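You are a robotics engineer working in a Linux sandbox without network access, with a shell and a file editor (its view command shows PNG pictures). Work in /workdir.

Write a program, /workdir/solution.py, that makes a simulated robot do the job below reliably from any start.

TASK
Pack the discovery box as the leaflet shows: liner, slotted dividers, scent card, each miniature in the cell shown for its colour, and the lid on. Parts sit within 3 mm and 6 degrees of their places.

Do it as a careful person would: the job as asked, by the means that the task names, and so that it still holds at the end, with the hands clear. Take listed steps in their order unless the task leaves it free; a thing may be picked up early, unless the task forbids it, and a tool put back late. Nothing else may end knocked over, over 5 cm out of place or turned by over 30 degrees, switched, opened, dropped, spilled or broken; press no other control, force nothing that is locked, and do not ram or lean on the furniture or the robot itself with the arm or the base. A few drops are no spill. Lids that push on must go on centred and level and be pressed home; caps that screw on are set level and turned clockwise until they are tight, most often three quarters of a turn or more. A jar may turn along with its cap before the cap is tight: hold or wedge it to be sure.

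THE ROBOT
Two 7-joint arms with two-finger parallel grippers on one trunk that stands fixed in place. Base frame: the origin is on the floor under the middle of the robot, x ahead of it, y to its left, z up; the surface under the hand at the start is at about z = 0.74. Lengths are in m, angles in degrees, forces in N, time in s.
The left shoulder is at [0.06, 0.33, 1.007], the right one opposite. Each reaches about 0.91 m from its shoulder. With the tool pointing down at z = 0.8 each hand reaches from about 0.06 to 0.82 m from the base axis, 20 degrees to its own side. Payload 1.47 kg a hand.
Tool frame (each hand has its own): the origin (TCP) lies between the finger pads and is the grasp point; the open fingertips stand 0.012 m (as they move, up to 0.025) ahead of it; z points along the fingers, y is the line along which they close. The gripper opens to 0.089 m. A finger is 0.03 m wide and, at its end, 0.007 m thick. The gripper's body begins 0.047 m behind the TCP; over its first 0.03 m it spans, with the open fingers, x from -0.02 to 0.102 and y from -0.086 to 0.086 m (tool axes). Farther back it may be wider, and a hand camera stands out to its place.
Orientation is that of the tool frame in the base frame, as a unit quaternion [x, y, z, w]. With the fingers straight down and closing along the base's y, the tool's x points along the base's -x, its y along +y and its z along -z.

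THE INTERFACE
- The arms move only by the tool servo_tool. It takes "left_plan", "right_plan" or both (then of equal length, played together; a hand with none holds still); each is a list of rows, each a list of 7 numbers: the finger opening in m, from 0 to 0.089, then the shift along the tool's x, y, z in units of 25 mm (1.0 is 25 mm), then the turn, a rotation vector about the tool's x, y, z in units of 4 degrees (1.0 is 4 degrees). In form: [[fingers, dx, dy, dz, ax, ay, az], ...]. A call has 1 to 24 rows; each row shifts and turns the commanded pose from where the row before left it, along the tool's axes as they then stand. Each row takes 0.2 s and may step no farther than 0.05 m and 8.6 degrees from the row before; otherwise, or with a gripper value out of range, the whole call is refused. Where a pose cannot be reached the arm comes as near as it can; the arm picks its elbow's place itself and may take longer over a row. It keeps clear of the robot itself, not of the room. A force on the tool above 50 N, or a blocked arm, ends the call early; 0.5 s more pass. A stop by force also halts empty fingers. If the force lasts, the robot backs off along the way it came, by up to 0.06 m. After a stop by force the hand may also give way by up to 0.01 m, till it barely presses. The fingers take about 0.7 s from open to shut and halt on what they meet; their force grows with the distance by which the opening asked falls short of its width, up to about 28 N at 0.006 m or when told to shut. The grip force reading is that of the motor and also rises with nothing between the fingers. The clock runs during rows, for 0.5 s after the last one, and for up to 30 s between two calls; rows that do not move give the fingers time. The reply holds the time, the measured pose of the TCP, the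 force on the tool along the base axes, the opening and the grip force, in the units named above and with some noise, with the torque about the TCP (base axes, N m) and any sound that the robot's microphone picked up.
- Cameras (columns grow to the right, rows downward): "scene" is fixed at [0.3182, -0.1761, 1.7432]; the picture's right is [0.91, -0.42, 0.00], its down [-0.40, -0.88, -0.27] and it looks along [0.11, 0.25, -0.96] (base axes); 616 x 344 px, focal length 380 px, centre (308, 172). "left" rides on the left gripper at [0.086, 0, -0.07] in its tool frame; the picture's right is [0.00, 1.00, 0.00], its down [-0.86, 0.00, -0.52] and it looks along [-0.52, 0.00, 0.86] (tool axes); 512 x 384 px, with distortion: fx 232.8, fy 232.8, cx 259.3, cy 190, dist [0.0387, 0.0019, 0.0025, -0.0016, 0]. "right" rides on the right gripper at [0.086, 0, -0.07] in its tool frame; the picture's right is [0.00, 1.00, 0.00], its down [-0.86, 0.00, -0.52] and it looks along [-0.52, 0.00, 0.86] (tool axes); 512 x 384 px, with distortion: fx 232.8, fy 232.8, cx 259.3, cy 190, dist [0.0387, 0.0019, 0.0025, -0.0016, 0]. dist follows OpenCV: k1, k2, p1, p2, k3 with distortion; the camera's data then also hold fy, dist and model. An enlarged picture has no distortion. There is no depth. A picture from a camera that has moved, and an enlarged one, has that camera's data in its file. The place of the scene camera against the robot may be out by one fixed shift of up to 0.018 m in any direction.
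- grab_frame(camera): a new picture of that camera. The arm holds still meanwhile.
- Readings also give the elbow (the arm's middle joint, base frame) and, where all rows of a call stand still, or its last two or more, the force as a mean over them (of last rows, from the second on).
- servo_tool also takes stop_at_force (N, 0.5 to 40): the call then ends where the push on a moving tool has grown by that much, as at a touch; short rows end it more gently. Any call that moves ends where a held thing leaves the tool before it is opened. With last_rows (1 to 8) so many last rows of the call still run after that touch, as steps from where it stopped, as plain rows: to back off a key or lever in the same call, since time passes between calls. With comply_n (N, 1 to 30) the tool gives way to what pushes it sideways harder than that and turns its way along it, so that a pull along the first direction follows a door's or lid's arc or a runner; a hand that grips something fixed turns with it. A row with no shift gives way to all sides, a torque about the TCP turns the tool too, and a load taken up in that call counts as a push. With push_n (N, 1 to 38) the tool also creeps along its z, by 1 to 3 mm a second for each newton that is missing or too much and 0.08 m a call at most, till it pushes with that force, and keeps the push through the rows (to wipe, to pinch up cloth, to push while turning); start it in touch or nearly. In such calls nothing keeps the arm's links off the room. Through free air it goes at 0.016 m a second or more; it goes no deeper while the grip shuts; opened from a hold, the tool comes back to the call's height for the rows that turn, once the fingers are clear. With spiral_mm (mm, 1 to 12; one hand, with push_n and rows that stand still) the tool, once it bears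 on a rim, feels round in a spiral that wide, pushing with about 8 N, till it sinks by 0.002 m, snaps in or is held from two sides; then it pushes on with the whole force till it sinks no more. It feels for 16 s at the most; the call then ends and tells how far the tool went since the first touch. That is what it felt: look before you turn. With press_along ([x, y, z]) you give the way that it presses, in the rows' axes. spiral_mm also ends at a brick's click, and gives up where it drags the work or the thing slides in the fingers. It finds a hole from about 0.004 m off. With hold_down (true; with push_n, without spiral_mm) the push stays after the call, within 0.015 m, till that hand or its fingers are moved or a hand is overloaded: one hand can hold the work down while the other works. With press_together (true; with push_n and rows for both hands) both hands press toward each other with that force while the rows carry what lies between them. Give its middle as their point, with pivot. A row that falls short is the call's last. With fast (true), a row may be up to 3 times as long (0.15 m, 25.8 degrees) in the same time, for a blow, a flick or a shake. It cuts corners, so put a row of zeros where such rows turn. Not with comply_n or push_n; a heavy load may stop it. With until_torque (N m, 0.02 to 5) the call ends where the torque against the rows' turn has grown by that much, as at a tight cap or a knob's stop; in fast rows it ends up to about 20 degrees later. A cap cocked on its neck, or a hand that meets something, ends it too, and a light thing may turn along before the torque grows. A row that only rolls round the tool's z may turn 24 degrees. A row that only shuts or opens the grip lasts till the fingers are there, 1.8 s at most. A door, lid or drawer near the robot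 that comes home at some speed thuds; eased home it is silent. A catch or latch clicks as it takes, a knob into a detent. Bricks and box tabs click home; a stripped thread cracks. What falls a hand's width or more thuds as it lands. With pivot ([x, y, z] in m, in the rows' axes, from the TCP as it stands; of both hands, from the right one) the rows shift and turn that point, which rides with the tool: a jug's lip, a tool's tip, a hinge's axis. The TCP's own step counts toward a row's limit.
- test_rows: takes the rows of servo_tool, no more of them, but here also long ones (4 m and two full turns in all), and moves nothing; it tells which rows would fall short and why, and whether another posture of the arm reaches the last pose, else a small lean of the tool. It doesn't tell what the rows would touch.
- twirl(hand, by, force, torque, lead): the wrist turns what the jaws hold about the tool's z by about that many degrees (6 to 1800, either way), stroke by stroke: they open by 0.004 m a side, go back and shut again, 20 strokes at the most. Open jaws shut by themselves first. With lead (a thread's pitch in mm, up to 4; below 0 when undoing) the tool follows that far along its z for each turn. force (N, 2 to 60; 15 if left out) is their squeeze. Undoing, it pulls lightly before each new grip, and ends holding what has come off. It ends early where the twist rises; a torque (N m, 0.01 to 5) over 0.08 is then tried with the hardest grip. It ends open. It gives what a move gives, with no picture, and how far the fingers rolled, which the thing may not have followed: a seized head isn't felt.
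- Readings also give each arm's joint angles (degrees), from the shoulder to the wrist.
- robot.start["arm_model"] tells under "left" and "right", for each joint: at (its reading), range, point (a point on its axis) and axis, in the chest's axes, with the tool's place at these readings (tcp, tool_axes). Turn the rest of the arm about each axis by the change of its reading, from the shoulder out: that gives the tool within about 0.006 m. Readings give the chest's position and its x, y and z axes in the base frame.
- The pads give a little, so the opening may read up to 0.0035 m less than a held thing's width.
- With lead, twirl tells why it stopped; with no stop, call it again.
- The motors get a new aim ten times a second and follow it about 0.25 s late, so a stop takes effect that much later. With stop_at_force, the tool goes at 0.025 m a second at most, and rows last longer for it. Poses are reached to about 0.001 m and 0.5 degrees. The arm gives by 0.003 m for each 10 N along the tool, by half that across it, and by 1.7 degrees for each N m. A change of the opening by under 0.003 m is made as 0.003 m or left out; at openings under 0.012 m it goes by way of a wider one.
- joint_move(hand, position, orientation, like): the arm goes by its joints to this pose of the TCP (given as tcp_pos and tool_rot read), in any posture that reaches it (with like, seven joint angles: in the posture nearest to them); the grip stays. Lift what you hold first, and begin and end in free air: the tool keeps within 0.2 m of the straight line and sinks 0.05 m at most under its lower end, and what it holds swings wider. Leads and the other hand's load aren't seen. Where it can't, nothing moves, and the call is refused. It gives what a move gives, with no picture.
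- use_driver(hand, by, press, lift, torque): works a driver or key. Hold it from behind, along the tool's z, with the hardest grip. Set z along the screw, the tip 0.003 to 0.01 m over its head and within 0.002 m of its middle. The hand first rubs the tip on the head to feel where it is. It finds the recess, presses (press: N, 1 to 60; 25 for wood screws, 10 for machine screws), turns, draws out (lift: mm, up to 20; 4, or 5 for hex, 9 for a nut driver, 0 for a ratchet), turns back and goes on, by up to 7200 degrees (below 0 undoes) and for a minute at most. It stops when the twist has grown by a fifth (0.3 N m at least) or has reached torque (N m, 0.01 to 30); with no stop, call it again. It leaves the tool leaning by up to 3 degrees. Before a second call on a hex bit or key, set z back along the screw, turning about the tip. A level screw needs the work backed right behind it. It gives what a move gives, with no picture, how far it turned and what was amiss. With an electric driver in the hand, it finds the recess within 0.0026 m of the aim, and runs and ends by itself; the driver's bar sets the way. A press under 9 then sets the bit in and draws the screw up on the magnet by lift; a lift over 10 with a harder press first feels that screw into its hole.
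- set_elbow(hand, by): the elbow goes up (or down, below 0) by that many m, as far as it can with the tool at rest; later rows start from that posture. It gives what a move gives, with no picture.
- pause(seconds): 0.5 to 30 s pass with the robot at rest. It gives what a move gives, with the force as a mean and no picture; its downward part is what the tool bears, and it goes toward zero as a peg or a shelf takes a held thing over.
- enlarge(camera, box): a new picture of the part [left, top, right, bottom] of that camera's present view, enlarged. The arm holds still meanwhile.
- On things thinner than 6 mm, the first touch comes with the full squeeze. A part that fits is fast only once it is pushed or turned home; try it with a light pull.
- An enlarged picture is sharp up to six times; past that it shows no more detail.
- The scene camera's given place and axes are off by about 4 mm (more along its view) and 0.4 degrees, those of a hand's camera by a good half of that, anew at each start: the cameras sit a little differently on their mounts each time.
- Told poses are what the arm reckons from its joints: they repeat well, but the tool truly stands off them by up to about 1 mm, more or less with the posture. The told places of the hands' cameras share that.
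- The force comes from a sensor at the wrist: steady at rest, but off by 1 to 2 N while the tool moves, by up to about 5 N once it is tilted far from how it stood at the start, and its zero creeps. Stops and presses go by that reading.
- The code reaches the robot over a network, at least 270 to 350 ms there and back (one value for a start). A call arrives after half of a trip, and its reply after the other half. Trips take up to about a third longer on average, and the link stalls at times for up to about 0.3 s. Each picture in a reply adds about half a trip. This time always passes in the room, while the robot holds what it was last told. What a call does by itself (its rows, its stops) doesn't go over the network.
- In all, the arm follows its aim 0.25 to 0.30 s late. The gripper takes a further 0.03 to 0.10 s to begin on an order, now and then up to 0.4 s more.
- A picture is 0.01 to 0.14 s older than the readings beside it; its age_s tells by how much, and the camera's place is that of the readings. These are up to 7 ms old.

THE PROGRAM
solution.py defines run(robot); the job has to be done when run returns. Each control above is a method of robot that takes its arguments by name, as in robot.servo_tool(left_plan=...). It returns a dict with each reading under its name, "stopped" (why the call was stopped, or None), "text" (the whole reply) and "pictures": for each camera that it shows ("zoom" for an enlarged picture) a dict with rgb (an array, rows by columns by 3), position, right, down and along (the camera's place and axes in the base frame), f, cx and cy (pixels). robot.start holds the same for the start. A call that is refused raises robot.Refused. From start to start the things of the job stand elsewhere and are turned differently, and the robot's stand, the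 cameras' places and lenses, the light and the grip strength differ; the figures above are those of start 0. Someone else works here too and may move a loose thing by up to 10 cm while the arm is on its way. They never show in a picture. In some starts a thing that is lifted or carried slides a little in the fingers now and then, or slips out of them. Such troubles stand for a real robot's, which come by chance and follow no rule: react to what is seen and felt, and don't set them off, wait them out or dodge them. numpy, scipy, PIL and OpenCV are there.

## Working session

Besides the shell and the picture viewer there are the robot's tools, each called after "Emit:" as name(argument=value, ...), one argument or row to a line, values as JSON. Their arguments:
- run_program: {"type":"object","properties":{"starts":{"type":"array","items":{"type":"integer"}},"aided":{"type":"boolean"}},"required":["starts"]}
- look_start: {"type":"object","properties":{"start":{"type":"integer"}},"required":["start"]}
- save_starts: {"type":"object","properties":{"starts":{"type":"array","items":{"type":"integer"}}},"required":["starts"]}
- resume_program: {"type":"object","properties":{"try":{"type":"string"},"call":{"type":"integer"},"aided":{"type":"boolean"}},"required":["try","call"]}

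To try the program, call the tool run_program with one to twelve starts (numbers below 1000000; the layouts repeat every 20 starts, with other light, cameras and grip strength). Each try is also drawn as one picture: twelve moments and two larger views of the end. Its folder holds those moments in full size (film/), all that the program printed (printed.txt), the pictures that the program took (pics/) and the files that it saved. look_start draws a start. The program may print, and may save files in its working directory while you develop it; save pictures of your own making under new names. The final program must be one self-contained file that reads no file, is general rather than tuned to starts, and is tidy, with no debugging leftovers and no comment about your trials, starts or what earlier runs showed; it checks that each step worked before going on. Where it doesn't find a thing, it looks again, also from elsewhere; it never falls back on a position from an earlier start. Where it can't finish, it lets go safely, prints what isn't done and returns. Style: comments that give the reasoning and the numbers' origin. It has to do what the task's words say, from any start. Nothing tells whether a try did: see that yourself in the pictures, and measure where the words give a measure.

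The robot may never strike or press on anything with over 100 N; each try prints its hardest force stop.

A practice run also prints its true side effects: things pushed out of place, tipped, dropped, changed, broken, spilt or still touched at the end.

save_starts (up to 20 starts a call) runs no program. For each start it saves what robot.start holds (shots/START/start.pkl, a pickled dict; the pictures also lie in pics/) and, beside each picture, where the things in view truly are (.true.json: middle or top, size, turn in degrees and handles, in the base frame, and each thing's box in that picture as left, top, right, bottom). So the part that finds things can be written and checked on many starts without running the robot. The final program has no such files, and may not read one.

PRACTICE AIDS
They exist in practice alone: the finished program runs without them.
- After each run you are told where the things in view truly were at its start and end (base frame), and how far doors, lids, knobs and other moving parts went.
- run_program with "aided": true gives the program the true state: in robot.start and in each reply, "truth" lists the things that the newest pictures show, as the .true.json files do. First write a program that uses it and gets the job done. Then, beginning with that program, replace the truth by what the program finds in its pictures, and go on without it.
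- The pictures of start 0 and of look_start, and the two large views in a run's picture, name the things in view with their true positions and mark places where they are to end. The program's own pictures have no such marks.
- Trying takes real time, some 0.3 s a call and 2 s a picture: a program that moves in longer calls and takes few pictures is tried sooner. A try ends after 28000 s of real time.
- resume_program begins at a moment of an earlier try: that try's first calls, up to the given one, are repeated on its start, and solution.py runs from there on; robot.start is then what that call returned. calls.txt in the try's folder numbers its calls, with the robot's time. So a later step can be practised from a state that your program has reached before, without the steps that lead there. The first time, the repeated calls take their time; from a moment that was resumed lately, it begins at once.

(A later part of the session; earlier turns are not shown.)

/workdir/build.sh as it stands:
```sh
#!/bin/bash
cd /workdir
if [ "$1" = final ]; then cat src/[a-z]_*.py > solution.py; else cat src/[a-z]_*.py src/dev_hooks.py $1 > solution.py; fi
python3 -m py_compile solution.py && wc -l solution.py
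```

```bash
cd /workdir && grep -n -A75 "^pack second yellow" runs/046_start910/log.txt | cut -c1-200
```

```text
106:pack second yellow divider  c148
107-locate rack  c148
108-   spot Rack  0.94 [464.5 133.0 740.0 yaw -76.3 tilt 0.0]
109-   fit025 Rack m=0.99 n=189 [466.9 128.0 742.8 yaw -76.4 tilt 0.5] d=[5.48, 1.17, 1.82, 0.14, -0.5, -0.07] 
110-   fit026 Plate m=1.00 n=92 [495.9 135.2 754.9 yaw -76.4 tilt 0.5] d=[-0.04, -0.09, -0.01, -0.13, -0.03, -0.06] 
111-   plan left span 2 tool [495.8 135.6 798.3 yaw 103.6 tilt 0.5] effort 0.1 place None 0s
112-pick left second yellow divider  c150 j=[-20, 9, 48, 120, -8, 54, 3] [490.4 114.4 905.3 yaw 149.9 tilt 0.3]
113-   feel l 834>798 short=0.0 err=[0.7, -0.7, 0.3] dF=[0.1, 0.0, -0.1] dQ=[-0.01, -0.0, -0.01] gap=10.3 c152
114-   feel l 798>818 short=0.0 err=[-0.1, -0.2, 0.1] dF=[0.2, 0.0, -0.4] dQ=[-0.02, 0.01, 0.02] gap=1.9 c154
115-locate liner  c154
116-   STOP c155 stopped in row 5 (left hand): the held thing left the tool; the commanded pose is now the measured one [0.4952, 0.1364, 0.9059] [0.3293, -0.4001, 1.0592] 0.0 0.0888
117->> Trouble: the second yellow divider slipped out of the fingers.
118-locate_fallen second yellow divider  c155
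119-examine_fallen second yellow divider   c155
120-   loose027 Plate m=0.51 n=94 [494.8 137.5 759.1 yaw 113.7 tilt 52.1] d=[0.0, 0.0, -0.0, -0.0, 0.0, 0.0] merit 0.50 mid [481. 135. 770.] slots 1.73
121-examine_fallen second yellow divider   c171
122-   loose028 Plate m=0.57 n=96 [469.1 130.9 758.3 yaw 103.5 tilt 16.6] d=[-0.0, 0.0, 0.0, 0.0, -0.0, -0.0] merit 0.55 mid [474. 132. 776.] slots -0.13
123-overview c178
124-examine_fallen second yellow divider   c191
125-   loose029 Plate m=0.52 n=132 [495.8 138.7 762.9 yaw -77.8 tilt 64.1] d=[0.0, 0.0, -0.0, -0.0, 0.0, -0.0] merit 0.57 mid [480. 135. 771.] slots 3.30
126-examine_fallen second yellow divider   c199
127-   loose030 Plate m=0.53 n=160 [463.6 128.0 764.5 yaw -76.6 tilt 29.6] d=[-0.0, -0.0, 0.0, 0.0, -0.0, 0.0] merit 0.65 mid [472. 130. 780.] slots -0.01
128-   loose031 Plate m=0.99 n=54 [462.4 129.1 764.6 yaw 111.0 tilt 86.3] d=[-0.0, 0.0, -0.0, -0.0, -0.0, -0.0] merit 0.67 mid [480. 133. 763.] slots -0.04
129-   plan left span 36 tool [486.6 112.5 789.3 yaw 103.5 tilt 3.7] effort 8.3 place None 0s
130-pick left second yellow divider  c213 j=[-82, -14, 104, 123, 16, 55, 42] [485.2 136.5 905.6 yaw -149.9 tilt 0.2]
131-   feel l 835>789 short=0.0 err=[0.5, 0.6, 0.5] dF=[0.0, -0.1, -0.1] dQ=[-0.01, -0.0, -0.01] gap=44.9 c216
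132-   feel l 789>785 short=3.2 err=[0.3, 0.8, 3.2] dF=[-0.3, 0.0, 0.4] dQ=[0.01, 0.01, 0.0] gap=44.9 c217
133->> Trouble: the fingers missed the second yellow divider.
134-locate_fallen second yellow divider  c220
135-examine_fallen second yellow divider   c220
136-   joint_move [-14.1, -39.5, -0.1, 135.7, -0.2, 83.8, -14.3] [0.3301, 0.3996, 1.0593] c226
137-   loose032 Plate m=1.00 n=55 [439.9 125.0 764.1 yaw -72.8 tilt 88.1] d=[0.0, 0.0, -0.0, -0.0, 0.0, -0.0] merit 0.73 mid [458. 129. 763.] slots 0.00
138-examine_fallen second yellow divider   c235
139-   loose033 Plate m=0.98 n=87 [475.6 131.4 763.5 yaw -80.4 tilt 86.8] d=[-0.0, 0.0, 0.0, 0.0, 0.0, 0.0] merit 0.84 mid [458. 128. 764.] slots 1.61
140-   plan right span 36 tool [455.1 149.6 790.2 yaw -78.7 tilt 3.2] effort 5.4 place None 0s
141-pick right second yellow divider  c242 j=[42, -53, -35, 134, -27, 93, 17] [330.4 -400.3 1059.4 yaw -179.9 tilt 0.2]
142-   feel r 835>790 short=0.0 err=[0.6, 0.4, -0.7] dF=[0.0, -0.1, 0.1] dQ=[0.01, 0.01, 0.01] gap=45.1 c246
143-   feel r 790>786 short=1.0 err=[0.7, 0.5, 0.9] dF=[-0.1, -0.1, 0.3] dQ=[-0.03, 0.04, -0.0] gap=45.1 c247
144->> Trouble: the fingers missed the second yellow divider.
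145-locate_fallen second yellow divider  c250
146-examine_fallen second yellow divider   c250
147-   loose034 Plate m=1.00 n=95 [462.1 129.2 763.1 yaw -66.4 tilt 88.8] d=[0.0, 0.0, -0.0, 0.0, 0.0, 0.0] merit 0.83 mid [445. 125. 763.] slots 0.00
148-   plan left span 36 tool [450.3 103.8 789.2 yaw 103.6 tilt 1.2] effort 5.2 place None 0s
149-pick left second yellow divider  c260 j=[-94, 45, 85, 139, 14, 46, -108] [457.6 242.2 886.7 yaw 89.9 tilt 55.1]
150-   feel l 834>789 short=0.0 err=[0.4, 0.1, 0.2] dF=[0.2, -0.3, 0.0] dQ=[-0.02, -0.05, -0.0] gap=44.4 c262
151-   feel l 789>785 short=2.0 err=[0.5, 0.2, 2.0] dF=[-0.3, 0.2, 0.6] dQ=[0.02, 0.05, 0.0] gap=44.4 c263
152-   feel l 787>807 short=0.0 err=[-0.7, -0.5, 0.0] dF=[0.3, -0.8, -2.8] dQ=[-0.01, -0.02, -0.0] gap=35.5 c265
153-hand_over left  c265 j=[-104, -17, 134, 131, 21, 40, -62] [450.0 103.4 807.2 yaw 103.5 tilt 0.9]
154-   fit035 Plate m=0.80 n=96 [462.6 129.9 881.0 yaw -90.8 tilt 89.2] d=[0.09, -0.01, -1.03, 0.36, -0.3, 0.11] 
155-   STOP c268 stopped in row 12 (left hand): the held thing left the tool; the commanded pose is now the measured one [0.4595, 0.0718, 0.9284] [0.331, -0.4002, 1.0595] 0.0 0.0437
156->> Trouble: the second yellow divider slipped out of the fingers.
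157-locate_fallen second yellow divider  c268
158-examine_fallen second yellow divider   c268
159-   loose036 Plate m=0.93 n=119 [458.0 91.0 762.5 yaw 95.6 tilt 85.9] d=[-0.0, 0.0, 0.0, 0.0, 0.0, -0.0] merit 0.86 mid [441.  84. 764.] slots 0.51
160-   plan left span 36 tool [460.6 39.9 786.2 yaw 111.5 tilt 26.5] effort 2.6 place None 0s
161-pick left second yellow divider  c275 j=[-48, 24, 85, 127, -29, 55, -96] [439.8 87.8 883.5 yaw 30.0 tilt 0.3]
162-   feel l 839>786 short=0.0 err=[1.1, -0.6, -1.1] dF=[0.2, 0.0, 0.1] dQ=[-0.02, 0.02, -0.0] gap=44.9 c278
163-   feel l 786>783 short=0.0 err=[0.7, 0.3, -1.6] dF=[0.0, 0.1, 0.0] dQ=[-0.01, -0.0, 0.0] gap=44.9 c279
164-   feel l 783>803 short=0.0 err=[1.0, 0.1, -1.0] dF=[0.0, 0.0, -0.2] dQ=[0.02, -0.01, 0.0] gap=36.4 c281
165-hand_over left  c281 j=[7, 45, 44, 92, -35, 84, -8] [460.7 41.6 801.7 yaw 111.5 tilt 26.5]
166-   fit037 Plate m=0.60 n=140 [457.6 92.1 884.5 yaw 106.5 tilt 82.5] d=[-0.37, -0.58, 0.18, -3.65, 0.48, -0.03] 
167-   feel r 997>965 short=0.0 err=[-0.5, -0.5, -0.3] dF=[0.0, -0.3, -0.3] dQ=[0.07, 0.02, -0.01] gap=15.6 c286
168-line_up right  c289 j=[107, -37, -76, 140, 5, 27, -2] [433.1 -27.4 963.8 yaw -146.3 tilt 43.6]
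169-   fit038 Liner m=1.00 n=204 [513.2 -89.6 746.4 yaw -5.1 tilt 0.2] d=[0.79, 0.01, 0.44, -0.01, 0.05, -0.29] 
170-   fit039 Plate m=1.00 n=128 [495.4 -89.9 812.2 yaw -94.8 tilt 0.4] d=[-2.21, 0.33, -0.52, 0.06, -0.03, 0.17] 
171-   feel r 844>828 short=0.0 err=[-0.0, 0.5, -0.8] dF=[0.0, -0.1, -0.1] dQ=[-0.01, 0.02, 0.0] gap=1.9 c298
172-   feel r 828>807 short=0.0 err=[0.1, 0.6, -0.4] dF=[-0.2, 0.1, 0.6] dQ=[-0.05, -0.01, -0.01] gap=1.9 c299
173-   fit040 Liner m=0.99 n=176 [513.5 -89.1 746.4 yaw -5.1 tilt 0.2] d=[0.3, 0.49, 0.01, 0.0, 0.0, -0.04] 
174-press right second yellow divider  c302 j=[144, -34, -112, 120, -40, 54, -30] [495.3 -105.8 836.4 yaw -94.9 tilt 0.3]
175-   feel r 831>801 short=5.2 err=[0.0, 0.5, 5.2] dF=[0.3, 0.1, 1.1] dQ=[0.05, -0.04, -0.01] gap=0.0 c305
176-pack scent card  c306
177-locate rack  c306
178-   spot Rack  0.60 [468.9 134.0 740.0 yaw -76.4 tilt 0.0]
179-   fit041 Rack m=1.00 n=97 [471.1 130.5 741.1 yaw -76.9 tilt 1.1] d=[3.88, 1.28, 0.09, 0.08, 1.06, -0.55] 
180-   fit042 Plate m=1.00 n=97 [529.6 144.0 745.2 yaw -76.9 tilt 1.1] d=[0.04, 0.03, 0.01, 0.03, -0.0, 0.01] 
181-   plan left span 1 tool [529.7 142.8 810.6 yaw 103.1 tilt 1.1] effort 0.1 place None 0s
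```

```bash
cd /workdir && cp -r src old/src_046 && ./build.sh drop4.py
```

```text
2627 solution.py
```

Emit:
run_program(
  starts=[805,809,813,800,803,814],
  aided=true,
)

```text
start 805: the program ran to its end; ended at 574 s after 209 calls; force stops 0; side effects: none; picture: runs/047_start805/film.png
truly, at the start (base frame, m): discovery box middle [0.58, 0.019, 0.757], turned 0.0 degrees; grooved liner middle [0.629, 0.227, 0.761], turned 48.0 degrees; black divider middle [0.364, 0.312, 0.77], turned -99.0 degrees; yellow divider middle [0.424, 0.302, 0.77], turned -99.0 degrees; black divider middle [0.394, 0.307, 0.77], turned -99.0 degrees; yellow divider middle [0.453, 0.298, 0.77], turned -99.0 degrees; scent card middle [0.483, 0.293, 0.773], turned -99.0 degrees; red miniature middle [0.643, -0.112, 0.768], turned 61.0 degrees; orange miniature middle [0.575, -0.302, 0.768], turned 151.0 degrees; yellow miniature middle [0.374, 0.0, 0.768], turned 83.0 degrees; green miniature middle [0.708, 0.087, 0.768], turned -135.0 degrees; teal miniature middle [0.509, -0.202, 0.768], turned 170.0 degrees; blue miniature middle [0.567, -0.359, 0.768], turned 44.0 degrees; purple miniature middle [0.503, 0.146, 0.77], turned -46.0 degrees; pink miniature middle [0.388, -0.062, 0.768], turned 5.0 degrees; white miniature middle [0.484, -0.03, 0.77], turned 8.0 degrees
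truly, at the end (base frame, m): discovery box middle [0.581, 0.019, 0.757], turned 0.0 degrees; grooved liner middle [0.581, 0.018, 0.766], turned 0.0 degrees; black divider middle [0.582, 0.032, 0.764], turned 180.0 degrees; yellow divider middle [0.598, 0.015, 0.764], turned 90.0 degrees; black divider middle [0.581, -0.001, 0.764], turned 0.0 degrees; yellow divider middle [0.565, 0.016, 0.764], turned 90.0 degrees; scent card middle [0.582, 0.07, 0.775], turned 180.0 degrees; red miniature middle [0.643, -0.112, 0.768], turned 61.0 degrees; orange miniature middle [0.575, -0.302, 0.768], turned 151.0 degrees; yellow miniature middle [0.374, 0.0, 0.768], turned 83.0 degrees; green miniature middle [0.708, 0.087, 0.768], turned -135.0 degrees; teal miniature middle [0.509, -0.202, 0.768], turned 170.0 degrees; blue miniature middle [0.567, -0.359, 0.768], turned 44.0 degrees; purple miniature middle [0.503, 0.146, 0.77], turned -46.0 degrees; pink miniature middle [0.388, -0.062, 0.768], turned 5.0 degrees; white miniature middle [0.484, -0.03, 0.77], turned 8.0 degrees
Trouble: the scent card slipped out of the fingers.
The box is packed and closed.

start 809: the program ran to its end; ended at 683 s after 259 calls; force stops 0; side effects: none; picture: runs/047_start809/film.png
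truly, at the start (base frame, m): discovery box middle [0.663, 0.004, 0.757], turned -27.0 degrees; grooved liner middle [0.654, 0.281, 0.76], turned 134.0 degrees; black divider middle [0.389, 0.233, 0.77], turned -89.0 degrees; yellow divider middle [0.449, 0.234, 0.77], turned -89.0 degrees; black divider middle [0.419, 0.233, 0.77], turned -89.0 degrees; yellow divider middle [0.479, 0.234, 0.77], turned -89.0 degrees; scent card middle [0.509, 0.235, 0.773], turned -89.0 degrees; red miniature middle [0.569, 0.138, 0.77], turned 3.0 degrees; orange miniature middle [0.582, -0.354, 0.768], turned 149.0 degrees; yellow miniature middle [0.686, -0.132, 0.768], turned -7.0 degrees; green miniature middle [0.729, 0.141, 0.768], turned -165.0 degrees; teal miniature middle [0.459, -0.039, 0.768], turned 139.0 degrees; blue miniature middle [0.475, -0.259, 0.768], turned -23.0 degrees; purple miniature middle [0.428, 0.103, 0.768], turned 82.0 degrees; pink miniature middle [0.707, -0.279, 0.768], turned 63.0 degrees; white miniature middle [0.545, -0.057, 0.769], turned -175.0 degrees
truly, at the end (base frame, m): discovery box middle [0.662, 0.004, 0.757], turned -27.0 degrees; grooved liner middle [0.662, 0.005, 0.766], turned -27.0 degrees; black divider middle [0.668, 0.017, 0.764], turned -27.0 degrees; yellow divider middle [0.675, -0.005, 0.764], turned -117.0 degrees; black divider middle [0.653, -0.012, 0.764], turned -27.0 degrees; yellow divider middle [0.646, 0.01, 0.764], turned -117.0 degrees; scent card middle [0.69, 0.079, 0.766], turned -27.0 degrees; red miniature middle [0.569, 0.138, 0.77], turned 3.0 degrees; orange miniature middle [0.582, -0.354, 0.768], turned 149.0 degrees; yellow miniature middle [0.686, -0.132, 0.768], turned -7.0 degrees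; green miniature middle [0.729, 0.141, 0.768], turned -165.0 degrees; teal miniature middle [0.459, -0.039, 0.768], turned 139.0 degrees; blue miniature middle [0.475, -0.259, 0.768], turned -23.0 degrees; purple miniature middle [0.428, 0.103, 0.768], turned 82.0 degrees; pink miniature middle [0.707, -0.279, 0.768], turned 63.0 degrees; white miniature middle [0.545, -0.057, 0.769], turned -175.0 degrees
Trouble: the left hand did not arrive (16 mm short).
Trouble: the scent card does not sit in the fingers as it should.
Trouble: the scent card does not sit in the fingers as it should.
Trouble: the scent card does not sit in the fingers as it should.
Trouble: the scent card does not sit in the fingers as it should.
Trouble: the scent card does not sit in the fingers as it should.
Trouble: the scent card does not sit in the fingers as it should.
Trouble: the scent card does not sit in the fingers as it should.
card given up the scent card could not be packed
The box is packed and closed.

start 813: the program ran to its end; ended at 625 s after 239 calls; force stops 0; side effects: none; picture: runs/047_start813/film.png
truly, at the start (base frame, m): discovery box middle [0.518, -0.03, 0.757], turned -24.0 degrees; grooved liner middle [0.559, 0.255, 0.76], turned -72.0 degrees; black divider middle [0.316, 0.278, 0.77], turned -100.0 degrees; yellow divider middle [0.375, 0.268, 0.77], turned -100.0 degrees; black divider middle [0.346, 0.273, 0.77], turned -100.0 degrees; yellow divider middle [0.405, 0.262, 0.77], turned -100.0 degrees; scent card middle [0.434, 0.257, 0.773], turned -100.0 degrees; red miniature middle [0.505, -0.29, 0.768], turned 73.0 degrees; orange miniature middle [0.356, -0.344, 0.768], turned -53.0 degrees; yellow miniature middle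 [0.396, 0.009, 0.769], turned 41.0 degrees; green miniature middle [0.657, 0.128, 0.768], turned -62.0 degrees; teal miniature middle [0.586, -0.282, 0.768], turned -104.0 degrees; blue miniature middle [0.581, -0.42, 0.768], turned 151.0 degrees; purple miniature middle [0.407, 0.084, 0.77], turned 75.0 degrees; pink miniature middle [0.675, -0.296, 0.768], turned -24.0 degrees; white miniature middle [0.546, -0.195, 0.768], turned -168.0 degrees
truly, at the end (base frame, m): discovery box middle [0.519, -0.03, 0.757], turned -24.0 degrees; grooved liner middle [0.519, -0.03, 0.766], turned -25.0 degrees; black divider middle [0.525, -0.018, 0.764], turned -25.0 degrees; yellow divider middle [0.533, -0.04, 0.764], turned -115.0 degrees; black divider middle [0.511, -0.048, 0.764], turned -25.0 degrees; yellow divider middle [0.503, -0.026, 0.764], turned -115.0 degrees; scent card middle [0.542, 0.018, 0.775], turned -24.0 degrees; red miniature middle [0.505, -0.29, 0.768], turned 73.0 degrees; orange miniature middle [0.356, -0.344, 0.768], turned -53.0 degrees; yellow miniature middle [0.396, 0.009, 0.769], turned 41.0 degrees; green miniature middle [0.657, 0.128, 0.768], turned -62.0 degrees; teal miniature middle [0.586, -0.282, 0.768], turned -104.0 degrees; blue miniature middle [0.581, -0.42, 0.768], turned 151.0 degrees; purple miniature middle [0.407, 0.084, 0.77], turned 75.0 degrees; pink miniature middle [0.675, -0.296, 0.768], turned -24.0 degrees; white miniature middle [0.546, -0.195, 0.768], turned -168.0 degrees
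Trouble: the scent card slipped out of the fingers.
The box is packed and closed.

start 800: the program ran to its end; ended at 723 s after 266 calls; force stops 0; side effects: none; picture: runs/047_start800/film.png
truly, at the start (base frame, m): discovery box middle [0.648, 0.092, 0.757], turned -172.0 degrees; grooved liner middle [0.612, 0.28, 0.76], turned -10.0 degrees; black divider middle [0.363, 0.309, 0.77], turned -104.0 degrees; yellow divider middle [0.421, 0.294, 0.77], turned -104.0 degrees; black divider middle [0.392, 0.302, 0.77], turned -104.0 degrees; yellow divider middle [0.45, 0.287, 0.77], turned -104.0 degrees; scent card middle [0.479, 0.28, 0.773], turned -104.0 degrees; red miniature middle [0.516, 0.017, 0.77], turned 99.0 degrees; orange miniature middle [0.541, -0.157, 0.768], turned -18.0 degrees; yellow miniature middle [0.485, -0.199, 0.768], turned -111.0 degrees; green miniature middle [0.592, -0.338, 0.768], turned 66.0 degrees; teal miniature middle [0.721, -0.145, 0.768], turned 131.0 degrees; blue miniature middle [0.534, -0.074, 0.768], turned -143.0 degrees; purple miniature middle [0.48, -0.317, 0.768], turned -172.0 degrees; pink miniature middle [0.531, 0.112, 0.77], turned 87.0 degrees; white miniature middle [0.431, -0.247, 0.768], turned 133.0 degrees
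truly, at the end (base frame, m): discovery box middle [0.648, 0.091, 0.757], turned -172.0 degrees; grooved liner middle [0.649, 0.092, 0.766], turned 8.0 degrees; black divider middle [0.647, 0.105, 0.764], turned -172.0 degrees; yellow divider middle [0.666, 0.091, 0.763], turned 98.0 degrees; black divider middle [0.652, 0.072, 0.764], turned -172.0 degrees; yellow divider middle [0.633, 0.086, 0.764], turned 98.0 degrees; scent card middle [0.642, 0.144, 0.775], turned -172.0 degrees; red miniature middle [0.516, 0.017, 0.77], turned 99.0 degrees; orange miniature middle [0.541, -0.157, 0.768], turned -18.0 degrees; yellow miniature middle [0.485, -0.199, 0.768], turned -111.0 degrees; green miniature middle [0.592, -0.338, 0.768], turned 66.0 degrees; teal miniature middle [0.721, -0.145, 0.768], turned 131.0 degrees; blue miniature middle [0.534, -0.074, 0.768], turned -143.0 degrees; purple miniature middle [0.48, -0.317, 0.768], turned -172.0 degrees; pink miniature middle [0.531, 0.112, 0.77], turned 87.0 degrees; white miniature middle [0.431, -0.247, 0.768], turned 133.0 degrees
Trouble: the scent card slipped out of the fingers.
The box is packed and closed.

start 803: the program ran to its end; ended at 1027 s after 357 calls; force stops 0; side effects: none; picture: runs/047_start803/film.png
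truly, at the start (base frame, m): discovery box middle [0.572, -0.037, 0.757], turned 138.0 degrees; grooved liner middle [0.668, 0.187, 0.76], turned -140.0 degrees; black divider middle [0.402, 0.175, 0.77], turned -109.0 degrees; yellow divider middle [0.459, 0.156, 0.77], turned -109.0 degrees; black divider middle [0.43, 0.165, 0.77], turned -109.0 degrees; yellow divider middle [0.487, 0.146, 0.77], turned -109.0 degrees; scent card middle [0.516, 0.136, 0.773], turned -109.0 degrees; red miniature middle [0.422, -0.176, 0.768], turned -175.0 degrees; orange miniature middle [0.731, -0.235, 0.768], turned -120.0 degrees; yellow miniature middle [0.628, -0.172, 0.768], turned 116.0 degrees; green miniature middle [0.725, -0.141, 0.768], turned -12.0 degrees; teal miniature middle [0.496, -0.179, 0.768], turned 16.0 degrees; blue miniature middle [0.717, -0.043, 0.768], turned 46.0 degrees; purple miniature middle [0.451, 0.003, 0.768], turned -41.0 degrees; pink miniature middle [0.624, -0.391, 0.768], turned 115.0 degrees; white miniature middle [0.498, -0.424, 0.768], turned 65.0 degrees
truly, at the end (base frame, m): discovery box middle [0.572, -0.037, 0.757], turned 137.0 degrees; grooved liner middle [0.571, -0.036, 0.766], turned -43.0 degrees; black divider middle [0.581, -0.026, 0.764], turned -43.0 degrees; yellow divider middle [0.582, -0.049, 0.764], turned 47.0 degrees; black divider middle [0.558, -0.05, 0.764], turned -43.0 degrees; yellow divider middle [0.558, -0.026, 0.764], turned 47.0 degrees; scent card middle [0.606, 0.003, 0.775], turned -43.0 degrees; red miniature middle [0.422, -0.176, 0.768], turned -175.0 degrees; orange miniature middle [0.731, -0.235, 0.768], turned -120.0 degrees; yellow miniature middle [0.628, -0.172, 0.768],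 turned 116.0 degrees; green miniature middle [0.725, -0.141, 0.768], turned -12.0 degrees; teal miniature middle [0.496, -0.179, 0.768], turned 16.0 degrees; blue miniature middle [0.717, -0.043, 0.768], turned 46.0 degrees; purple miniature middle [0.451, 0.003, 0.768], turned -41.0 degrees; pink miniature middle [0.624, -0.391, 0.768], turned 115.0 degrees; white miniature middle [0.498, -0.424, 0.768], turned 65.0 degrees
Trouble: the second yellow divider slipped out of the fingers.
Trouble: the scent card slipped out of the fingers.
The fingers did not get under the scent card.
The fingers did not get under the scent card.
The fingers did not get under the scent card.
The fingers did not get under the scent card.
The box is packed and closed.

start 814: the program ran to its end; ended at 730 s after 292 calls; force stops 0; side effects: none; picture: runs/047_start814/film.png
truly, at the start (base frame, m): discovery box middle [0.539, 0.049, 0.757], turned -120.0 degrees; grooved liner middle [0.618, 0.267, 0.76], turned 82.0 degrees; black divider middle [0.392, 0.276, 0.77], turned -117.0 degrees; yellow divider middle [0.445, 0.249, 0.77], turned -117.0 degrees; black divider middle [0.419, 0.263, 0.77], turned -117.0 degrees; yellow divider middle [0.472, 0.235, 0.77], turned -117.0 degrees; scent card middle [0.499, 0.222, 0.773], turned -117.0 degrees; red miniature middle [0.583, -0.123, 0.768], turned -63.0 degrees; orange miniature middle [0.496, -0.209, 0.768], turned -19.0 degrees; yellow miniature middle [0.373, 0.12, 0.768], turned -54.0 degrees; green miniature middle [0.561, -0.178, 0.768], turned -173.0 degrees; teal miniature middle [0.343, -0.282, 0.768], turned 34.0 degrees; blue miniature middle [0.712, -0.269, 0.768], turned 157.0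 degrees; purple miniature middle [0.341, 0.052, 0.768], turned 64.0 degrees; pink miniature middle [0.615, -0.196, 0.768], turned 76.0 degrees; white miniature middle [0.66, -0.396, 0.768], turned -156.0 degrees
truly, at the end (base frame, m): discovery box middle [0.538, 0.049, 0.757], turned -120.0 degrees; grooved liner middle [0.538, 0.048, 0.766], turned 60.0 degrees; black divider middle [0.526, 0.055, 0.764], turned -120.0 degrees; yellow divider middle [0.549, 0.061, 0.764], turned 150.0 degrees; black divider middle [0.554, 0.038, 0.764], turned 60.0 degrees; yellow divider middle [0.532, 0.032, 0.764], turned 150.0 degrees; scent card middle [0.513, 0.16, 0.753], turned -143.0 degrees; red miniature middle [0.583, -0.123, 0.768], turned -63.0 degrees; orange miniature middle [0.496, -0.209, 0.768], turned -19.0 degrees; yellow miniature middle [0.373, 0.12, 0.768], turned -54.0 degrees; green miniature middle [0.561, -0.178, 0.768], turned -173.0 degrees; teal miniature middle [0.343, -0.282, 0.768], turned 34.0 degrees; blue miniature middle [0.712, -0.269, 0.768], turned 157.0 degrees; purple miniature middle [0.341, 0.052, 0.768], turned 64.0 degrees; pink miniature middle [0.615, -0.196, 0.768], turned 76.0 degrees; white miniature middle [0.66, -0.396, 0.768], turned -156.0 degrees
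Trouble: the liner does not sit in the fingers as it should.
Trouble: the scent card slipped out of the fingers.
card given up the scent card lies flat and cannot be pushed to an edge
The box is packed and closed.
```

```bash
cd /workdir && grep -n -A60 "^pack scent card" runs/047_start809/log.txt | cut -c1-220
```

```text
121:pack scent card  c173
122-locate rack  c173
123-   spot Rack  0.86 [445.7 238.6 740.0 yaw -88.9 tilt 0.0]
124-   fit031 Rack m=1.00 n=97 [446.4 234.5 741.7 yaw -88.8 tilt 0.7] d=[4.04, 0.62, 0.69, 0.68, 0.13, 0.14] 
125-   fit032 Plate m=1.00 n=97 [506.3 235.8 746.4 yaw -88.8 tilt 0.7] d=[0.0, -0.01, 0.0, -0.02, -0.01, 0.0] 
126-   plan left span 1 tool [505.6 235.6 811.8 yaw 91.2 tilt 0.7] effort 0.2 place None 0s
127-pick left scent card  c177 j=[99, -29, -80, 130, -34, 60, 39] [475.9 236.6 904.5 yaw -179.9 tilt 0.2]
128-   feel l 837>812 short=0.0 err=[0.1, 0.6, 0.2] dF=[0.0, 0.4, 0.3] dQ=[-0.01, 0.05, -0.01] gap=9.1 c179
129-   feel l 812>832 short=0.0 err=[-0.1, 0.2, -0.2] dF=[0.3, 0.0, -0.3] dQ=[-0.04, -0.01, 0.01] gap=1.3 c181
130->> Trouble: the left hand did not arrive (16 mm short).
131-line_up left  c184 j=[176, -73, -93, 50, -75, 98, 19] [685.4 54.7 909.3 yaw 152.8 tilt 0.4]
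132-   joint_move [-14.2, -39.6, 0.0, 135.7, -0.3, 83.9, -14.2] [0.3299, 0.3999, 1.0601] c187
133-   fit033 Liner m=0.86 n=192 [660.4 3.6 746.9 yaw -26.8 tilt 0.3] d=[-0.59, -0.43, -0.13, 0.14, -0.33, 0.19] 
134-   fit034 Liner m=0.86 n=193 [660.4 3.6 746.9 yaw -26.8 tilt 0.3] d=[-0.61, -0.45, -0.15, 0.12, -0.32, 0.19] 
135-   fit035 Plate m=0.17 n=138 [679.0 34.9 814.3 yaw -27.0 tilt 1.0] d=[1.81, -0.15, 0.89, 0.03, -0.97, -0.03] 
136-   fit036 Plate m=0.21 n=135 [677.8 35.0 815.2 yaw -27.0 tilt 0.6] d=[-0.01, 0.28, 0.04, -0.04, -0.18, -0.03] 
137-   fit037 Plate m=0.28 n=118 [670.2 38.7 822.9 yaw -27.6 tilt 5.1] d=[-12.62, 0.57, -7.56, 0.03, 4.94, 0.52] 
138->> Trouble: the scent card does not sit in the fingers as it should.
139-line_up left  c193 j=[3, 25, 21, 99, -10, 58, 1] [592.8 120.6 890.3 yaw 153.1 tilt 0.6]
140-   fit038 Liner m=0.85 n=187 [660.4 3.7 747.0 yaw -26.9 tilt 0.4] d=[-0.06, 0.05, 0.07, -0.05, -0.04, -0.01] 
141-   fit039 Liner m=0.85 n=187 [660.4 3.7 747.0 yaw -26.9 tilt 0.4] d=[-0.06, 0.05, 0.08, -0.05, -0.04, -0.01] 
142-   fit040 Plate m=0.12 n=138 [677.1 34.3 812.4 yaw -27.0 tilt 0.8] d=[1.82, 0.13, 0.91, -0.0, -1.02, 0.04] 
143-   fit041 Plate m=0.12 n=140 [676.1 34.2 813.1 yaw -27.2 tilt 0.0] d=[0.4, 0.73, 0.24, 0.03, -0.26, 0.23] 
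144-   fit042 Plate m=0.23 n=140 [674.6 35.1 813.1 yaw -27.6 tilt 1.3] d=[-0.33, 0.53, 0.16, 0.03, -1.49, 0.6] 
145->> Trouble: the scent card does not sit in the fingers as it should.
146-line_up left  c199 j=[2, 25, 23, 100, -11, 57, 2] [590.0 121.0 887.7 yaw 153.0 tilt 0.5]
147-   fit043 Liner m=0.85 n=186 [660.3 3.4 747.2 yaw -26.8 tilt 0.4] d=[0.08, -0.24, 0.23, 0.01, 0.0, 0.02] 
148-   fit044 Liner m=0.85 n=186 [660.3 3.4 747.2 yaw -26.8 tilt 0.4] d=[0.08, -0.24, 0.23, -0.0, 0.0, 0.02] 
149-   fit045 Plate m=0.12 n=138 [677.4 35.0 811.3 yaw -26.8 tilt 0.6] d=[1.69, -0.11, 0.83, 0.0, -0.93, -0.02] 
150-   fit046 Plate m=0.16 n=137 [676.8 34.6 811.5 yaw -26.9 tilt 0.3] d=[1.11, 0.48, 0.59, -0.02, -0.65, 0.12] 
151-   fit047 Plate m=0.18 n=132 [677.1 35.4 814.3 yaw -26.6 tilt 4.5] d=[-2.93, -0.29, -2.07, 0.02, 4.15, -0.23] 
152->> Trouble: the scent card does not sit in the fingers as it should.
153-line_up left  c205 j=[2, 25, 23, 100, -11, 57, 2] [590.6 121.4 887.3 yaw 153.0 tilt 0.5]
154-   fit048 Liner m=0.85 n=181 [660.4 3.5 747.2 yaw -26.9 tilt 0.4] d=[-0.04, 0.14, -0.06, -0.02, -0.03, -0.02] 
155-   fit049 Liner m=0.85 n=181 [660.4 3.5 747.2 yaw -26.9 tilt 0.4] d=[-0.04, 0.14, -0.06, -0.02, -0.03, -0.02] 
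156-   fit050 Plate m=0.12 n=138 [677.7 34.3 811.7 yaw -26.9 tilt 0.7] d=[1.57, -0.01, 0.78, 0.01, -0.87, -0.01] 
157-   fit051 Plate m=0.19 n=140 [676.5 34.0 812.6 yaw -27.2 tilt 0.8] d=[-0.13, 0.8, -0.04, 0.0, 0.04, 0.26] 
158-   fit052 Plate m=0.21 n=140 [676.4 34.3 812.5 yaw -27.6 tilt 0.7] d=[-0.23, 0.58, 0.04, 0.01, -0.03, 0.67] 
159->> Trouble: the scent card does not sit in the fingers as it should.
160-line_up left  c211 j=[2, 24, 22, 100, -10, 57, 1] [590.4 121.8 887.4 yaw 153.1 tilt 1.0]
161-   fit053 Liner m=0.86 n=180 [660.3 3.8 747.1 yaw -26.9 tilt 0.4] d=[-0.18, 0.18, -0.03, 0.0, 0.02, 0.01] 
162-   fit054 Liner m=0.86 n=180 [660.3 3.8 747.1 yaw -26.9 tilt 0.4] d=[-0.18, 0.18, -0.03, 0.01, 0.03, 0.01] 
163-   fit055 Plate m=0.23 n=138 [677.6 34.6 811.4 yaw -26.9 tilt 0.5] d=[1.42, 0.13, 0.7, 0.02, -0.69, 0.03] 
164-   fit056 Plate m=0.21 n=140 [677.1 34.3 812.4 yaw -27.0 tilt 1.3] d=[-0.15, 0.64, -0.23, -0.0, 0.95, 0.19] 
165-   fit057 Plate m=0.23 n=130 [676.6 34.8 814.3 yaw -27.4 tilt 4.5] d=[-3.52, 0.45, -2.06, -0.0, 4.2, 0.56] 
166->> Trouble: the scent card does not sit in the fingers as it should.
167-line_up left  c217 j=[1, 25, 24, 100, -12, 57, 2] [590.9 120.9 887.9 yaw 153.2 tilt 0.6]
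168-   fit058 Liner m=0.85 n=186 [660.6 3.5 747.1 yaw -26.9 tilt 0.4] d=[0.45, -0.14, -0.08, 0.04, -0.05, 0.01] 
169-   fit059 Liner m=0.85 n=186 [660.6 3.5 747.1 yaw -26.9 tilt 0.4] d=[0.46, -0.14, -0.07, 0.03, -0.06, 0.01] 
170-   fit060 Plate m=0.14 n=138 [678.1 35.5 811.3 yaw -26.8 tilt 0.7] d=[1.74, -0.01, 0.87, 0.02, -0.96, -0.02] 
171-   fit061 Plate m=0.15 n=140 [677.2 35.2 811.9 yaw -27.0 tilt 0.2] d=[0.5, 0.75, 0.29, 0.03, -0.31, 0.16] 
172-   fit062 Plate m=0.17 n=140 [676.8 35.5 811.9 yaw -27.6 tilt 0.4] d=[0.24, 0.65, 0.34, 0.01, -0.6, 0.75] 
173->> Trouble: the scent card does not sit in the fingers as it should.
174-line_up left  c223 j=[1, 25, 24, 100, -11, 57, 2] [591.0 121.2 886.9 yaw 153.2 tilt 0.6]
175-   fit063 Liner m=0.85 n=188 [660.4 3.7 747.1 yaw -26.9 tilt 0.4] d=[-0.36, 0.13, 0.04, 0.09, 0.02, -0.01] 
176-   fit064 Liner m=0.85 n=188 [660.4 3.7 747.1 yaw -26.9 tilt 0.4] d=[-0.36, 0.13, 0.04, 0.09, 0.03, -0.01] 
177-   fit065 Plate m=0.12 n=138 [676.9 35.3 810.8 yaw -26.8 tilt 0.8] d=[1.84, 0.1, 0.92, -0.01, -1.04, 0.02] 
178-   fit066 Plate m=0.16 n=140 [675.8 35.2 811.7 yaw -27.0 tilt 0.3] d=[0.04, 0.66, 0.04, 0.01, -0.04, 0.19] 
179-   fit067 Plate m=0.17 n=140 [675.7 35.4 811.6 yaw -27.4 tilt 0.3] d=[-0.04, 0.5, 0.1, 0.0, -0.1, 0.54] 
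180->> Trouble: the scent card does not sit in the fingers as it should.
181->> card given up the scent card could not be packed
```

```bash
cd /workdir && grep -n -A45 "^pack scent card" runs/047_start814/log.txt | cut -c1-220;  grep -n -B14 -A16 "liner does not sit" runs/047_start814/log.txt | cut -c1-200
```

```text
170:pack scent card  c236
171-locate rack  c236
172-   spot Rack  0.84 [447.5 251.1 740.0 yaw -117.2 tilt 0.0]
173-   fit055 Rack m=1.00 n=97 [446.6 249.2 741.5 yaw -117.2 tilt 0.4] d=[2.1, 0.05, 0.47, 0.42, -0.05, -0.08] 
174-   fit056 Plate m=1.00 n=97 [499.9 221.7 745.9 yaw -117.2 tilt 0.4] d=[0.01, -0.01, 0.0, -0.02, -0.01, 0.01] 
175-   plan left span 1 tool [499.5 222.0 811.3 yaw -117.2 tilt 0.4] effort 0.2 place None 0s
176-pick left scent card  c238 j=[-7, -5, 18, 133, 2, 52, 10] [474.0 249.9 906.5 yaw 179.9 tilt 0.3]
177-   feel l 837>811 short=0.0 err=[0.2, -0.4, -0.0] dF=[0.1, -0.1, 0.4] dQ=[0.03, 0.01, 0.0] gap=9.9 c240
178-   feel l 811>831 short=0.0 err=[-0.5, -0.4, -0.4] dF=[0.7, -0.6, -1.1] dQ=[-0.06, 0.03, 0.05] gap=1.3 c242
179-DROP scent card at [497.9 181.7 925.0 yaw -166.9 tilt 0.4] k=13/42
180->> Trouble: the scent card slipped out of the fingers.
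181-locate_fallen scent card  c246
182-examine_fallen scent card   c246
183-   loose057 Plate m=1.00 n=160 [529.5 139.2 741.4 yaw -142.4 tilt 64.6] d=[-0.0, -0.0, 0.0, -0.0, 0.0, -0.0] merit 1.09 mid [514. 160. 754.] slots 0.00
184-   heading -0.22
185-   TRUE [([0.513, 0.16, 0.753], -143.0, 116)]
186-rescue_card c253
187-overview c253
188-   spot Lid  0.90 [372.0 -76.0 740.0 yaw 84.0 tilt 0.0]
189-   spot Miniature red 0.53 [584.0 -120.0 740.0 yaw -0.0 tilt 0.0]
190-   spot Miniature orange 0.57 [494.0 -208.0 740.0 yaw -0.0 tilt 0.0]
191-   spot Miniature yellow 0.86 [370.0 122.0 740.0 yaw -0.0 tilt 0.0]
192-   spot Miniature green 0.67 [562.0 -178.0 740.0 yaw -0.0 tilt 0.0]
193-   spot Miniature teal 0.95 [344.0 -282.0 740.0 yaw -0.0 tilt 0.0]
194-   spot Miniature blue 0.92 [712.0 -268.0 740.0 yaw -0.0 tilt 0.0]
195-   spot Miniature purple 0.93 [342.0 52.0 740.0 yaw -0.0 tilt 0.0]
196-   spot Miniature pink 0.59 [616.0 -192.0 740.0 yaw -0.0 tilt 0.0]
197-   spot Miniature white 0.89 [660.0 -398.0 740.0 yaw -0.0 tilt 0.0]
198-   route 5 edge 302.0 card [513.7 160.2 753.8] None 0s
199-   route 9 edge 302.0 card [513.7 160.2 753.8] None 0s
200->> card given up the scent card lies flat and cannot be pushed to an edge
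201-pack_level lid  c266
202-pack lid  c266
203-locate lid  c266
204-   spot Lid  0.96 [370.5 -77.5 740.0 yaw 84.0 tilt 0.0]
205-   fit058 Lid m=0.92 n=259 [372.1 -75.9 740.5 yaw 174.3 tilt 0.8] d=[-1.46, -1.79, -0.51, -0.54, 0.54, 0.34] 
206-   plan right span 20.0 tool [371.4 -76.4 808.1 yaw 174.3 tilt 0.8] effort 0.1 place None 0s
207-pick right lid  c268 j=[56, -5, -17, 130, -2, 55, 10] [397.1 -62.7 922.6 yaw -149.9 tilt 0.3]
208-   feel r 836>808 short=0.0 err=[0.3, -0.6, -0.6] dF=[0.0, 0.0, 0.1] dQ=[0.0, 0.01, -0.0] gap=28.9 c270
209-   feel r 808>828 short=0.0 err=[0.5, -0.2, 0.2] dF=[0.3, 0.2, -1.0] dQ=[-0.05, -0.03, 0.01] gap=20.0 c272
210-line_up right  c272 j=[52, 0, -12, 143, 0, 36, 45] [371.9 -76.6 828.3 yaw 174.2 tilt 0.8]
211-   fit059 Liner m=0.98 n=96 [539.9 45.8 747.2 yaw 59.8 tilt 0.1] d=[-0.87, 0.53, 0.55, 0.01, -0.2, -0.0] 
212-   fit060 Lid m=0.85 n=71 [513.2 4.5 811.3 yaw -120.2 tilt 0.6] d=[0.59, -0.08, 0.22, -0.01, -0.3, 0.02] 
213-   fit061 Lid m=0.95 n=132 [512.9 3.3 805.3 yaw -120.3 tilt 0.4] d=[-0.81, 0.28, 6.16, 0.0, -0.03, 0.1] 
214-   fit062 Lid m=0.94 n=132 [512.9 3.2 805.2 yaw -120.2 tilt 0.3] d=[-0.9, 0.31, 6.32, -0.03, 0.04, 0.06] 
215-   feel r 870>855 short=0.0 err=[0.4, -0.1, -0.2] dF=[0.1, 0.2, -0.2] dQ=[-0.01, -0.03, -0.01] gap=20.0 c281
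64-   feel l 839>822 short=5.3 err=[-0.1, -0.5, 5.3] dF=[-0.5, 0.3, 2.0] dQ=[0.03, 0.13, -0.0] gap=6.0 c97
65-   feel l 828>838 short=0.0 err=[-0.4, 0.6, -0.8] dF=[0.1, 0.0, -2.0] dQ=[-0.03, -0.07, 0.0] gap=6.0 c98
66-line_up left  c98 j=[85, 50, -64, 96, 47, 70, -22] [517.3 0.5 836.9 yaw 150.2 tilt 4.0]
67-   fit018 Box m=0.99 n=215 [538.7 49.2 742.0 yaw 60.1 tilt 0.4] d=[0.19, -0.2, -0.04, 0.09, 0.15, 0.05] 
68-   fit019 Liner m=1.00 n=39 [506.5 68.1 813.8 yaw 60.3 tilt 0.4] d=[0.33, -0.37, -0.07, 0.0, -0.03, -0.06] 
69-   fit020 Liner m=0.98 n=58 [506.4 68.0 813.9 yaw 60.4 tilt 0.6] d=[0.44, -0.26, -0.3, -0.09, -0.18, -0.18] 
70-   fit021 Liner m=1.00 n=58 [506.2 67.8 814.1 yaw 60.6 tilt 0.7] d=[0.56, -0.17, -0.56, -0.19, -0.3, -0.29] 
71-   feel l 838>822 short=5.3 err=[-0.2, 0.6, 5.3] dF=[0.4, 0.8, 0.6] dQ=[-0.0, -0.02, -0.04] gap=6.0 c107
72-   feel l 827>837 short=0.0 err=[-0.4, -0.4, -0.1] dF=[-0.2, -0.6, -0.7] dQ=[-0.05, 0.01, 0.04] gap=6.0 c108
73-line_up left  c108 j=[84, 48, -63, 97, 45, 68, -21] [515.6 0.3 836.8 yaw 150.2 tilt 3.7]
74-   fit022 Box m=1.00 n=215 [538.7 48.8 741.9 yaw 60.0 tilt 0.4] d=[-0.38, -0.21, -0.13, 0.0, -0.05, -0.15] 
75-   fit023 Liner m=0.93 n=40 [507.0 66.9 813.9 yaw 59.7 tilt 0.9] d=[0.94, -0.1, 0.45, -0.11, -0.44, 0.35] 
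76-   fit024 Liner m=1.00 n=64 [506.2 66.5 809.9 yaw 60.1 tilt 1.2] d=[0.08, 0.31, 3.99, -0.76, 1.11, -0.01] 
77-   fit025 Liner m=0.92 n=64 [506.9 67.1 808.8 yaw 59.6 tilt 1.5] d=[-0.46, -0.2, 5.64, -0.14, 1.87, 0.47] 
78:>> Trouble: the liner does not sit in the fingers as it should.
79-put_aside left c113 j=[126, 31, -97, 133, 35, 61, -23] [396.8 105.6 879.6 yaw 150.3 tilt 3.7]
80-set_down left  c113 j=[126, 31, -97, 133, 35, 61, -23] [396.8 105.6 879.6 yaw 150.3 tilt 3.7]
81-   feel l 869>815 short=0.0 err=[-0.6, 0.1, 0.1] dF=[-0.1, 0.4, -0.4] dQ=[-0.06, 0.02, -0.02] gap=6.0 c115
82-   feel l 815>791 short=6.7 err=[0.5, -0.1, 6.7] dF=[0.0, -0.3, 1.4] dQ=[0.1, -0.02, 0.0] gap=6.0 c116
83-locate liner  c118
84-   spot Liner  0.96 [621.9 264.7 740.0 yaw 82.2 tilt 0.0]
85-   fit026 Liner m=1.00 n=226 [621.3 265.5 740.4 yaw 82.7 tilt 0.3] d=[0.72, 0.68, -0.64, 0.17, 0.27, 0.5] 
86-   plan left span 6.0 tool [615.0 214.6 787.2 yaw 172.7 tilt 0.3] effort 0.1 place None 0s
87-pick left liner  c120 j=[52, 41, -60, 90, 37, 71, -45] [643.6 253.3 912.3 yaw 150.0 tilt 0.4]
88-   feel l 835>787 short=0.0 err=[0.2, 0.2, -0.4] dF=[0.0, -0.1, 0.3] dQ=[0.03, -0.0, -0.01] gap=14.8 c122
89-   feel l 787>807 short=0.0 err=[-0.2, 0.2, -0.0] dF=[0.1, -0.5, -0.9] dQ=[0.03, -0.03, -0.02] gap=6.0 c124
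90-line_up left  c124 j=[59, 48, -59, 101, 48, 60, -25] [614.8 214.8 807.2 yaw 172.9 tilt 0.4]
91-   fit027 Box m=1.00 n=217 [538.7 48.7 741.8 yaw 59.9 tilt 0.5] d=[-0.01, -0.02, -0.07, 0.1, -0.12, -0.01] 
92-   fit028 Liner m=1.00 n=35 [507.2 68.3 812.4 yaw 60.1 tilt 0.8] d=[0.45, -0.5, 0.16, -0.07, -0.25, 0.01] 
93-   feel l 828>812 short=0.0 err=[0.2, -0.3, -0.5] dF=[-0.5, -0.1, 0.4] dQ=[0.05, 0.06, -0.01] gap=6.0 c131
94-   feel l 812>797 short=0.0 err=[0.1, -0.0, 0.3] dF=[-0.2, 0.2, -0.4] dQ=[-0.02, 0.03, -0.0] gap=6.0 c133
```

```bash
cd /workdir && sed -n 17,64p runs/047_start814/log.txt | cut -c1-200
```

```text
calibrate right c19 j=[9, 24, 36, 130, -131, 63, 147] [566.1 -14.7 883.4 yaw -177.8 tilt 75.3]
locate lid  c19
   spot Lid  0.96 [372.5 -73.5 740.0 yaw 86.0 tilt 0.0]
   fit001 Lid m=0.92 n=259 [371.4 -73.4 736.4 yaw 174.3 tilt 0.8] d=[1.06, -0.0, -4.61, -0.48, 0.59, -1.66] 
   mount 5 ([2.34, 2.66, -3.06], '[371.9 -75.9 740.7 yaw 174.3 tilt 0.0]')
calibrate left c33 j=[10, -42, -17, 136, -11, 85, -2] [330.5 401.6 1059.3 yaw 179.7 tilt 0.4]
locate liner  c33
   spot Liner  0.81 [618.5 266.5 740.0 yaw 82.0 tilt 0.0]
   fit002 Liner m=1.00 n=214 [617.1 268.2 737.9 yaw 82.2 tilt 0.3] d=[1.52, 1.6, -3.13, 0.13, 0.28, 0.24] 
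   mount 5 ([-0.63, -2.62, -4.85], '[621.7 266.6 740.7 yaw 82.2 tilt 0.0]')
locate box  c48
   spot Box  0.84 [534.5 54.5 740.0 yaw 60.0 tilt 0.0]
   fit003 Box m=0.97 n=231 [538.8 48.5 742.6 yaw 59.7 tilt 0.4] d=[-3.09, -6.73, 1.55, 0.39, 0.01, -0.34] 
pack_level liner  c51
pack liner  c51
locate liner  c51
   spot Liner  0.98 [622.2 265.1 740.0 yaw 82.2 tilt 0.0]
   fit004 Liner m=1.00 n=226 [621.4 266.2 740.3 yaw 82.2 tilt 0.3] d=[0.96, 0.91, -0.75, 0.16, 0.3, 0.0] 
   plan left span 6.0 tool [614.6 215.4 787.1 yaw 172.2 tilt 0.3] effort 0.1 place None 0s
pick left liner  c53 j=[56, 47, -70, 89, 45, 76, -49] [643.8 253.0 912.7 yaw 150.0 tilt 0.2]
   feel l 835>787 short=0.0 err=[0.1, -0.0, -0.0] dF=[0.2, -0.1, 0.0] dQ=[-0.0, -0.03, -0.0] gap=14.3 c55
   feel l 787>807 short=0.0 err=[-0.5, -0.3, 0.7] dF=[0.0, -0.1, -0.4] dQ=[-0.03, -0.01, 0.0] gap=6.0 c57
line_up left  c57 j=[64, 55, -67, 100, 56, 66, -30] [614.1 215.1 807.8 yaw 172.2 tilt 0.7]
   fit005 Box m=0.99 n=217 [539.1 48.4 742.1 yaw 59.7 tilt 0.5] d=[0.14, -0.35, -0.46, 0.11, 0.12, 0.09] 
   fit006 Liner m=0.97 n=37 [508.0 67.1 812.4 yaw 59.3 tilt 1.1] d=[0.84, -0.59, 0.36, -0.13, -0.49, 0.19] 
   feel l 830>813 short=7.3 err=[0.4, -0.1, 7.3] dF=[-0.2, 0.3, 1.3] dQ=[-0.04, -0.0, 0.01] gap=6.0 c64
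   feel l 820>830 short=0.0 err=[-0.3, 0.1, -0.3] dF=[0.7, -0.8, -1.6] dQ=[0.08, -0.09, -0.0] gap=6.0 c65
line_up left  c65 j=[89, 51, -68, 101, 52, 66, -26] [515.4 2.2 830.2 yaw 150.0 tilt 0.3]
   fit007 Box m=0.98 n=219 [539.1 48.3 741.8 yaw 59.8 tilt 0.5] d=[-0.07, -0.01, -0.27, -0.02, -0.02, 0.08] 
   fit008 Liner m=0.95 n=38 [506.7 67.5 812.1 yaw 59.8 tilt 0.7] d=[-0.42, -0.14, -0.21, -0.03, 0.26, 0.03] 
   feel l 830>814 short=6.8 err=[0.7, -0.7, 6.8] dF=[-0.2, 0.0, 1.3] dQ=[0.04, -0.01, -0.01] gap=6.0 c72
   feel l 821>831 short=0.0 err=[-0.9, 0.5, -0.2] dF=[0.3, -0.1, -1.3] dQ=[-0.05, -0.02, 0.01] gap=6.0 c73
line_up left  c73 j=[88, 51, -67, 101, 52, 66, -26] [515.5 1.5 830.6 yaw 150.0 tilt 0.6]
   fit009 Box m=0.99 n=219 [538.9 48.5 741.9 yaw 59.9 tilt 0.5] d=[0.08, 0.26, 0.05, 0.07, -0.08, 0.08] 
   fit010 Liner m=1.00 n=38 [505.8 67.8 812.0 yaw 59.8 tilt 0.8] d=[-0.84, -0.31, 0.07, -0.09, 0.23, -0.05] 
   fit011 Liner m=1.00 n=56 [506.4 67.4 811.1 yaw 59.9 tilt 0.5] d=[-0.57, -0.3, 0.8, -0.24, 1.23, -0.14] 
   fit012 Liner m=1.00 n=56 [506.6 67.3 810.9 yaw 59.9 tilt 0.6] d=[-0.55, -0.35, 1.06, -0.15, 1.46, -0.1] 
   feel l 832>816 short=0.0 err=[0.2, 0.7, 0.1] dF=[-0.1, 0.2, 2.4] dQ=[0.16, -0.12, -0.03] gap=6.0 c82
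   feel l 816>832 short=0.0 err=[-0.7, -0.1, -0.6] dF=[-0.4, -0.3, -2.8] dQ=[-0.14, 0.18, 0.01] gap=6.0 c84
locate box  c84
   spot Box  0.89 [531.4 49.0 740.0 yaw 61.9 tilt 0.0]
   fit013 Box m=0.98 n=231 [538.0 49.0 742.9 yaw 60.1 tilt 0.4] d=[3.01, -5.8, 1.87, -0.24, -0.34, -1.82] 
line_up left  c87 j=[120, 48, -151, 135, 21, 90, -40] [329.6 400.7 1058.6 yaw 179.9 tilt 0.4]
   fit014 Box m=0.98 n=218 [538.4 49.1 742.0 yaw 60.1 tilt 0.3] d=[0.37, -0.32, -0.83, 0.54, 0.35, -0.04] 
   fit015 Liner m=0.93 n=40 [506.5 67.1 811.1 yaw 59.8 tilt 0.6] d=[1.15, 0.18, 0.6, -0.07, -0.67, 0.33] 
   fit016 Liner m=0.73 n=56 [506.7 67.0 811.4 yaw 59.7 tilt 0.5] d=[1.27, 0.18, 0.33, -0.04, -0.63, 0.4] 
   fit017 Liner m=0.94 n=64 [506.7 67.0 804.8 yaw 59.8 tilt 2.4] d=[-0.16, 0.17, 6.81, -0.16, 2.31, 0.33] 
   feel l 839>822 short=5.3 err=[-0.1, -0.5, 5.3] dF=[-0.5, 0.3, 2.0] dQ=[0.03, 0.13, -0.0] gap=6.0 c97
```

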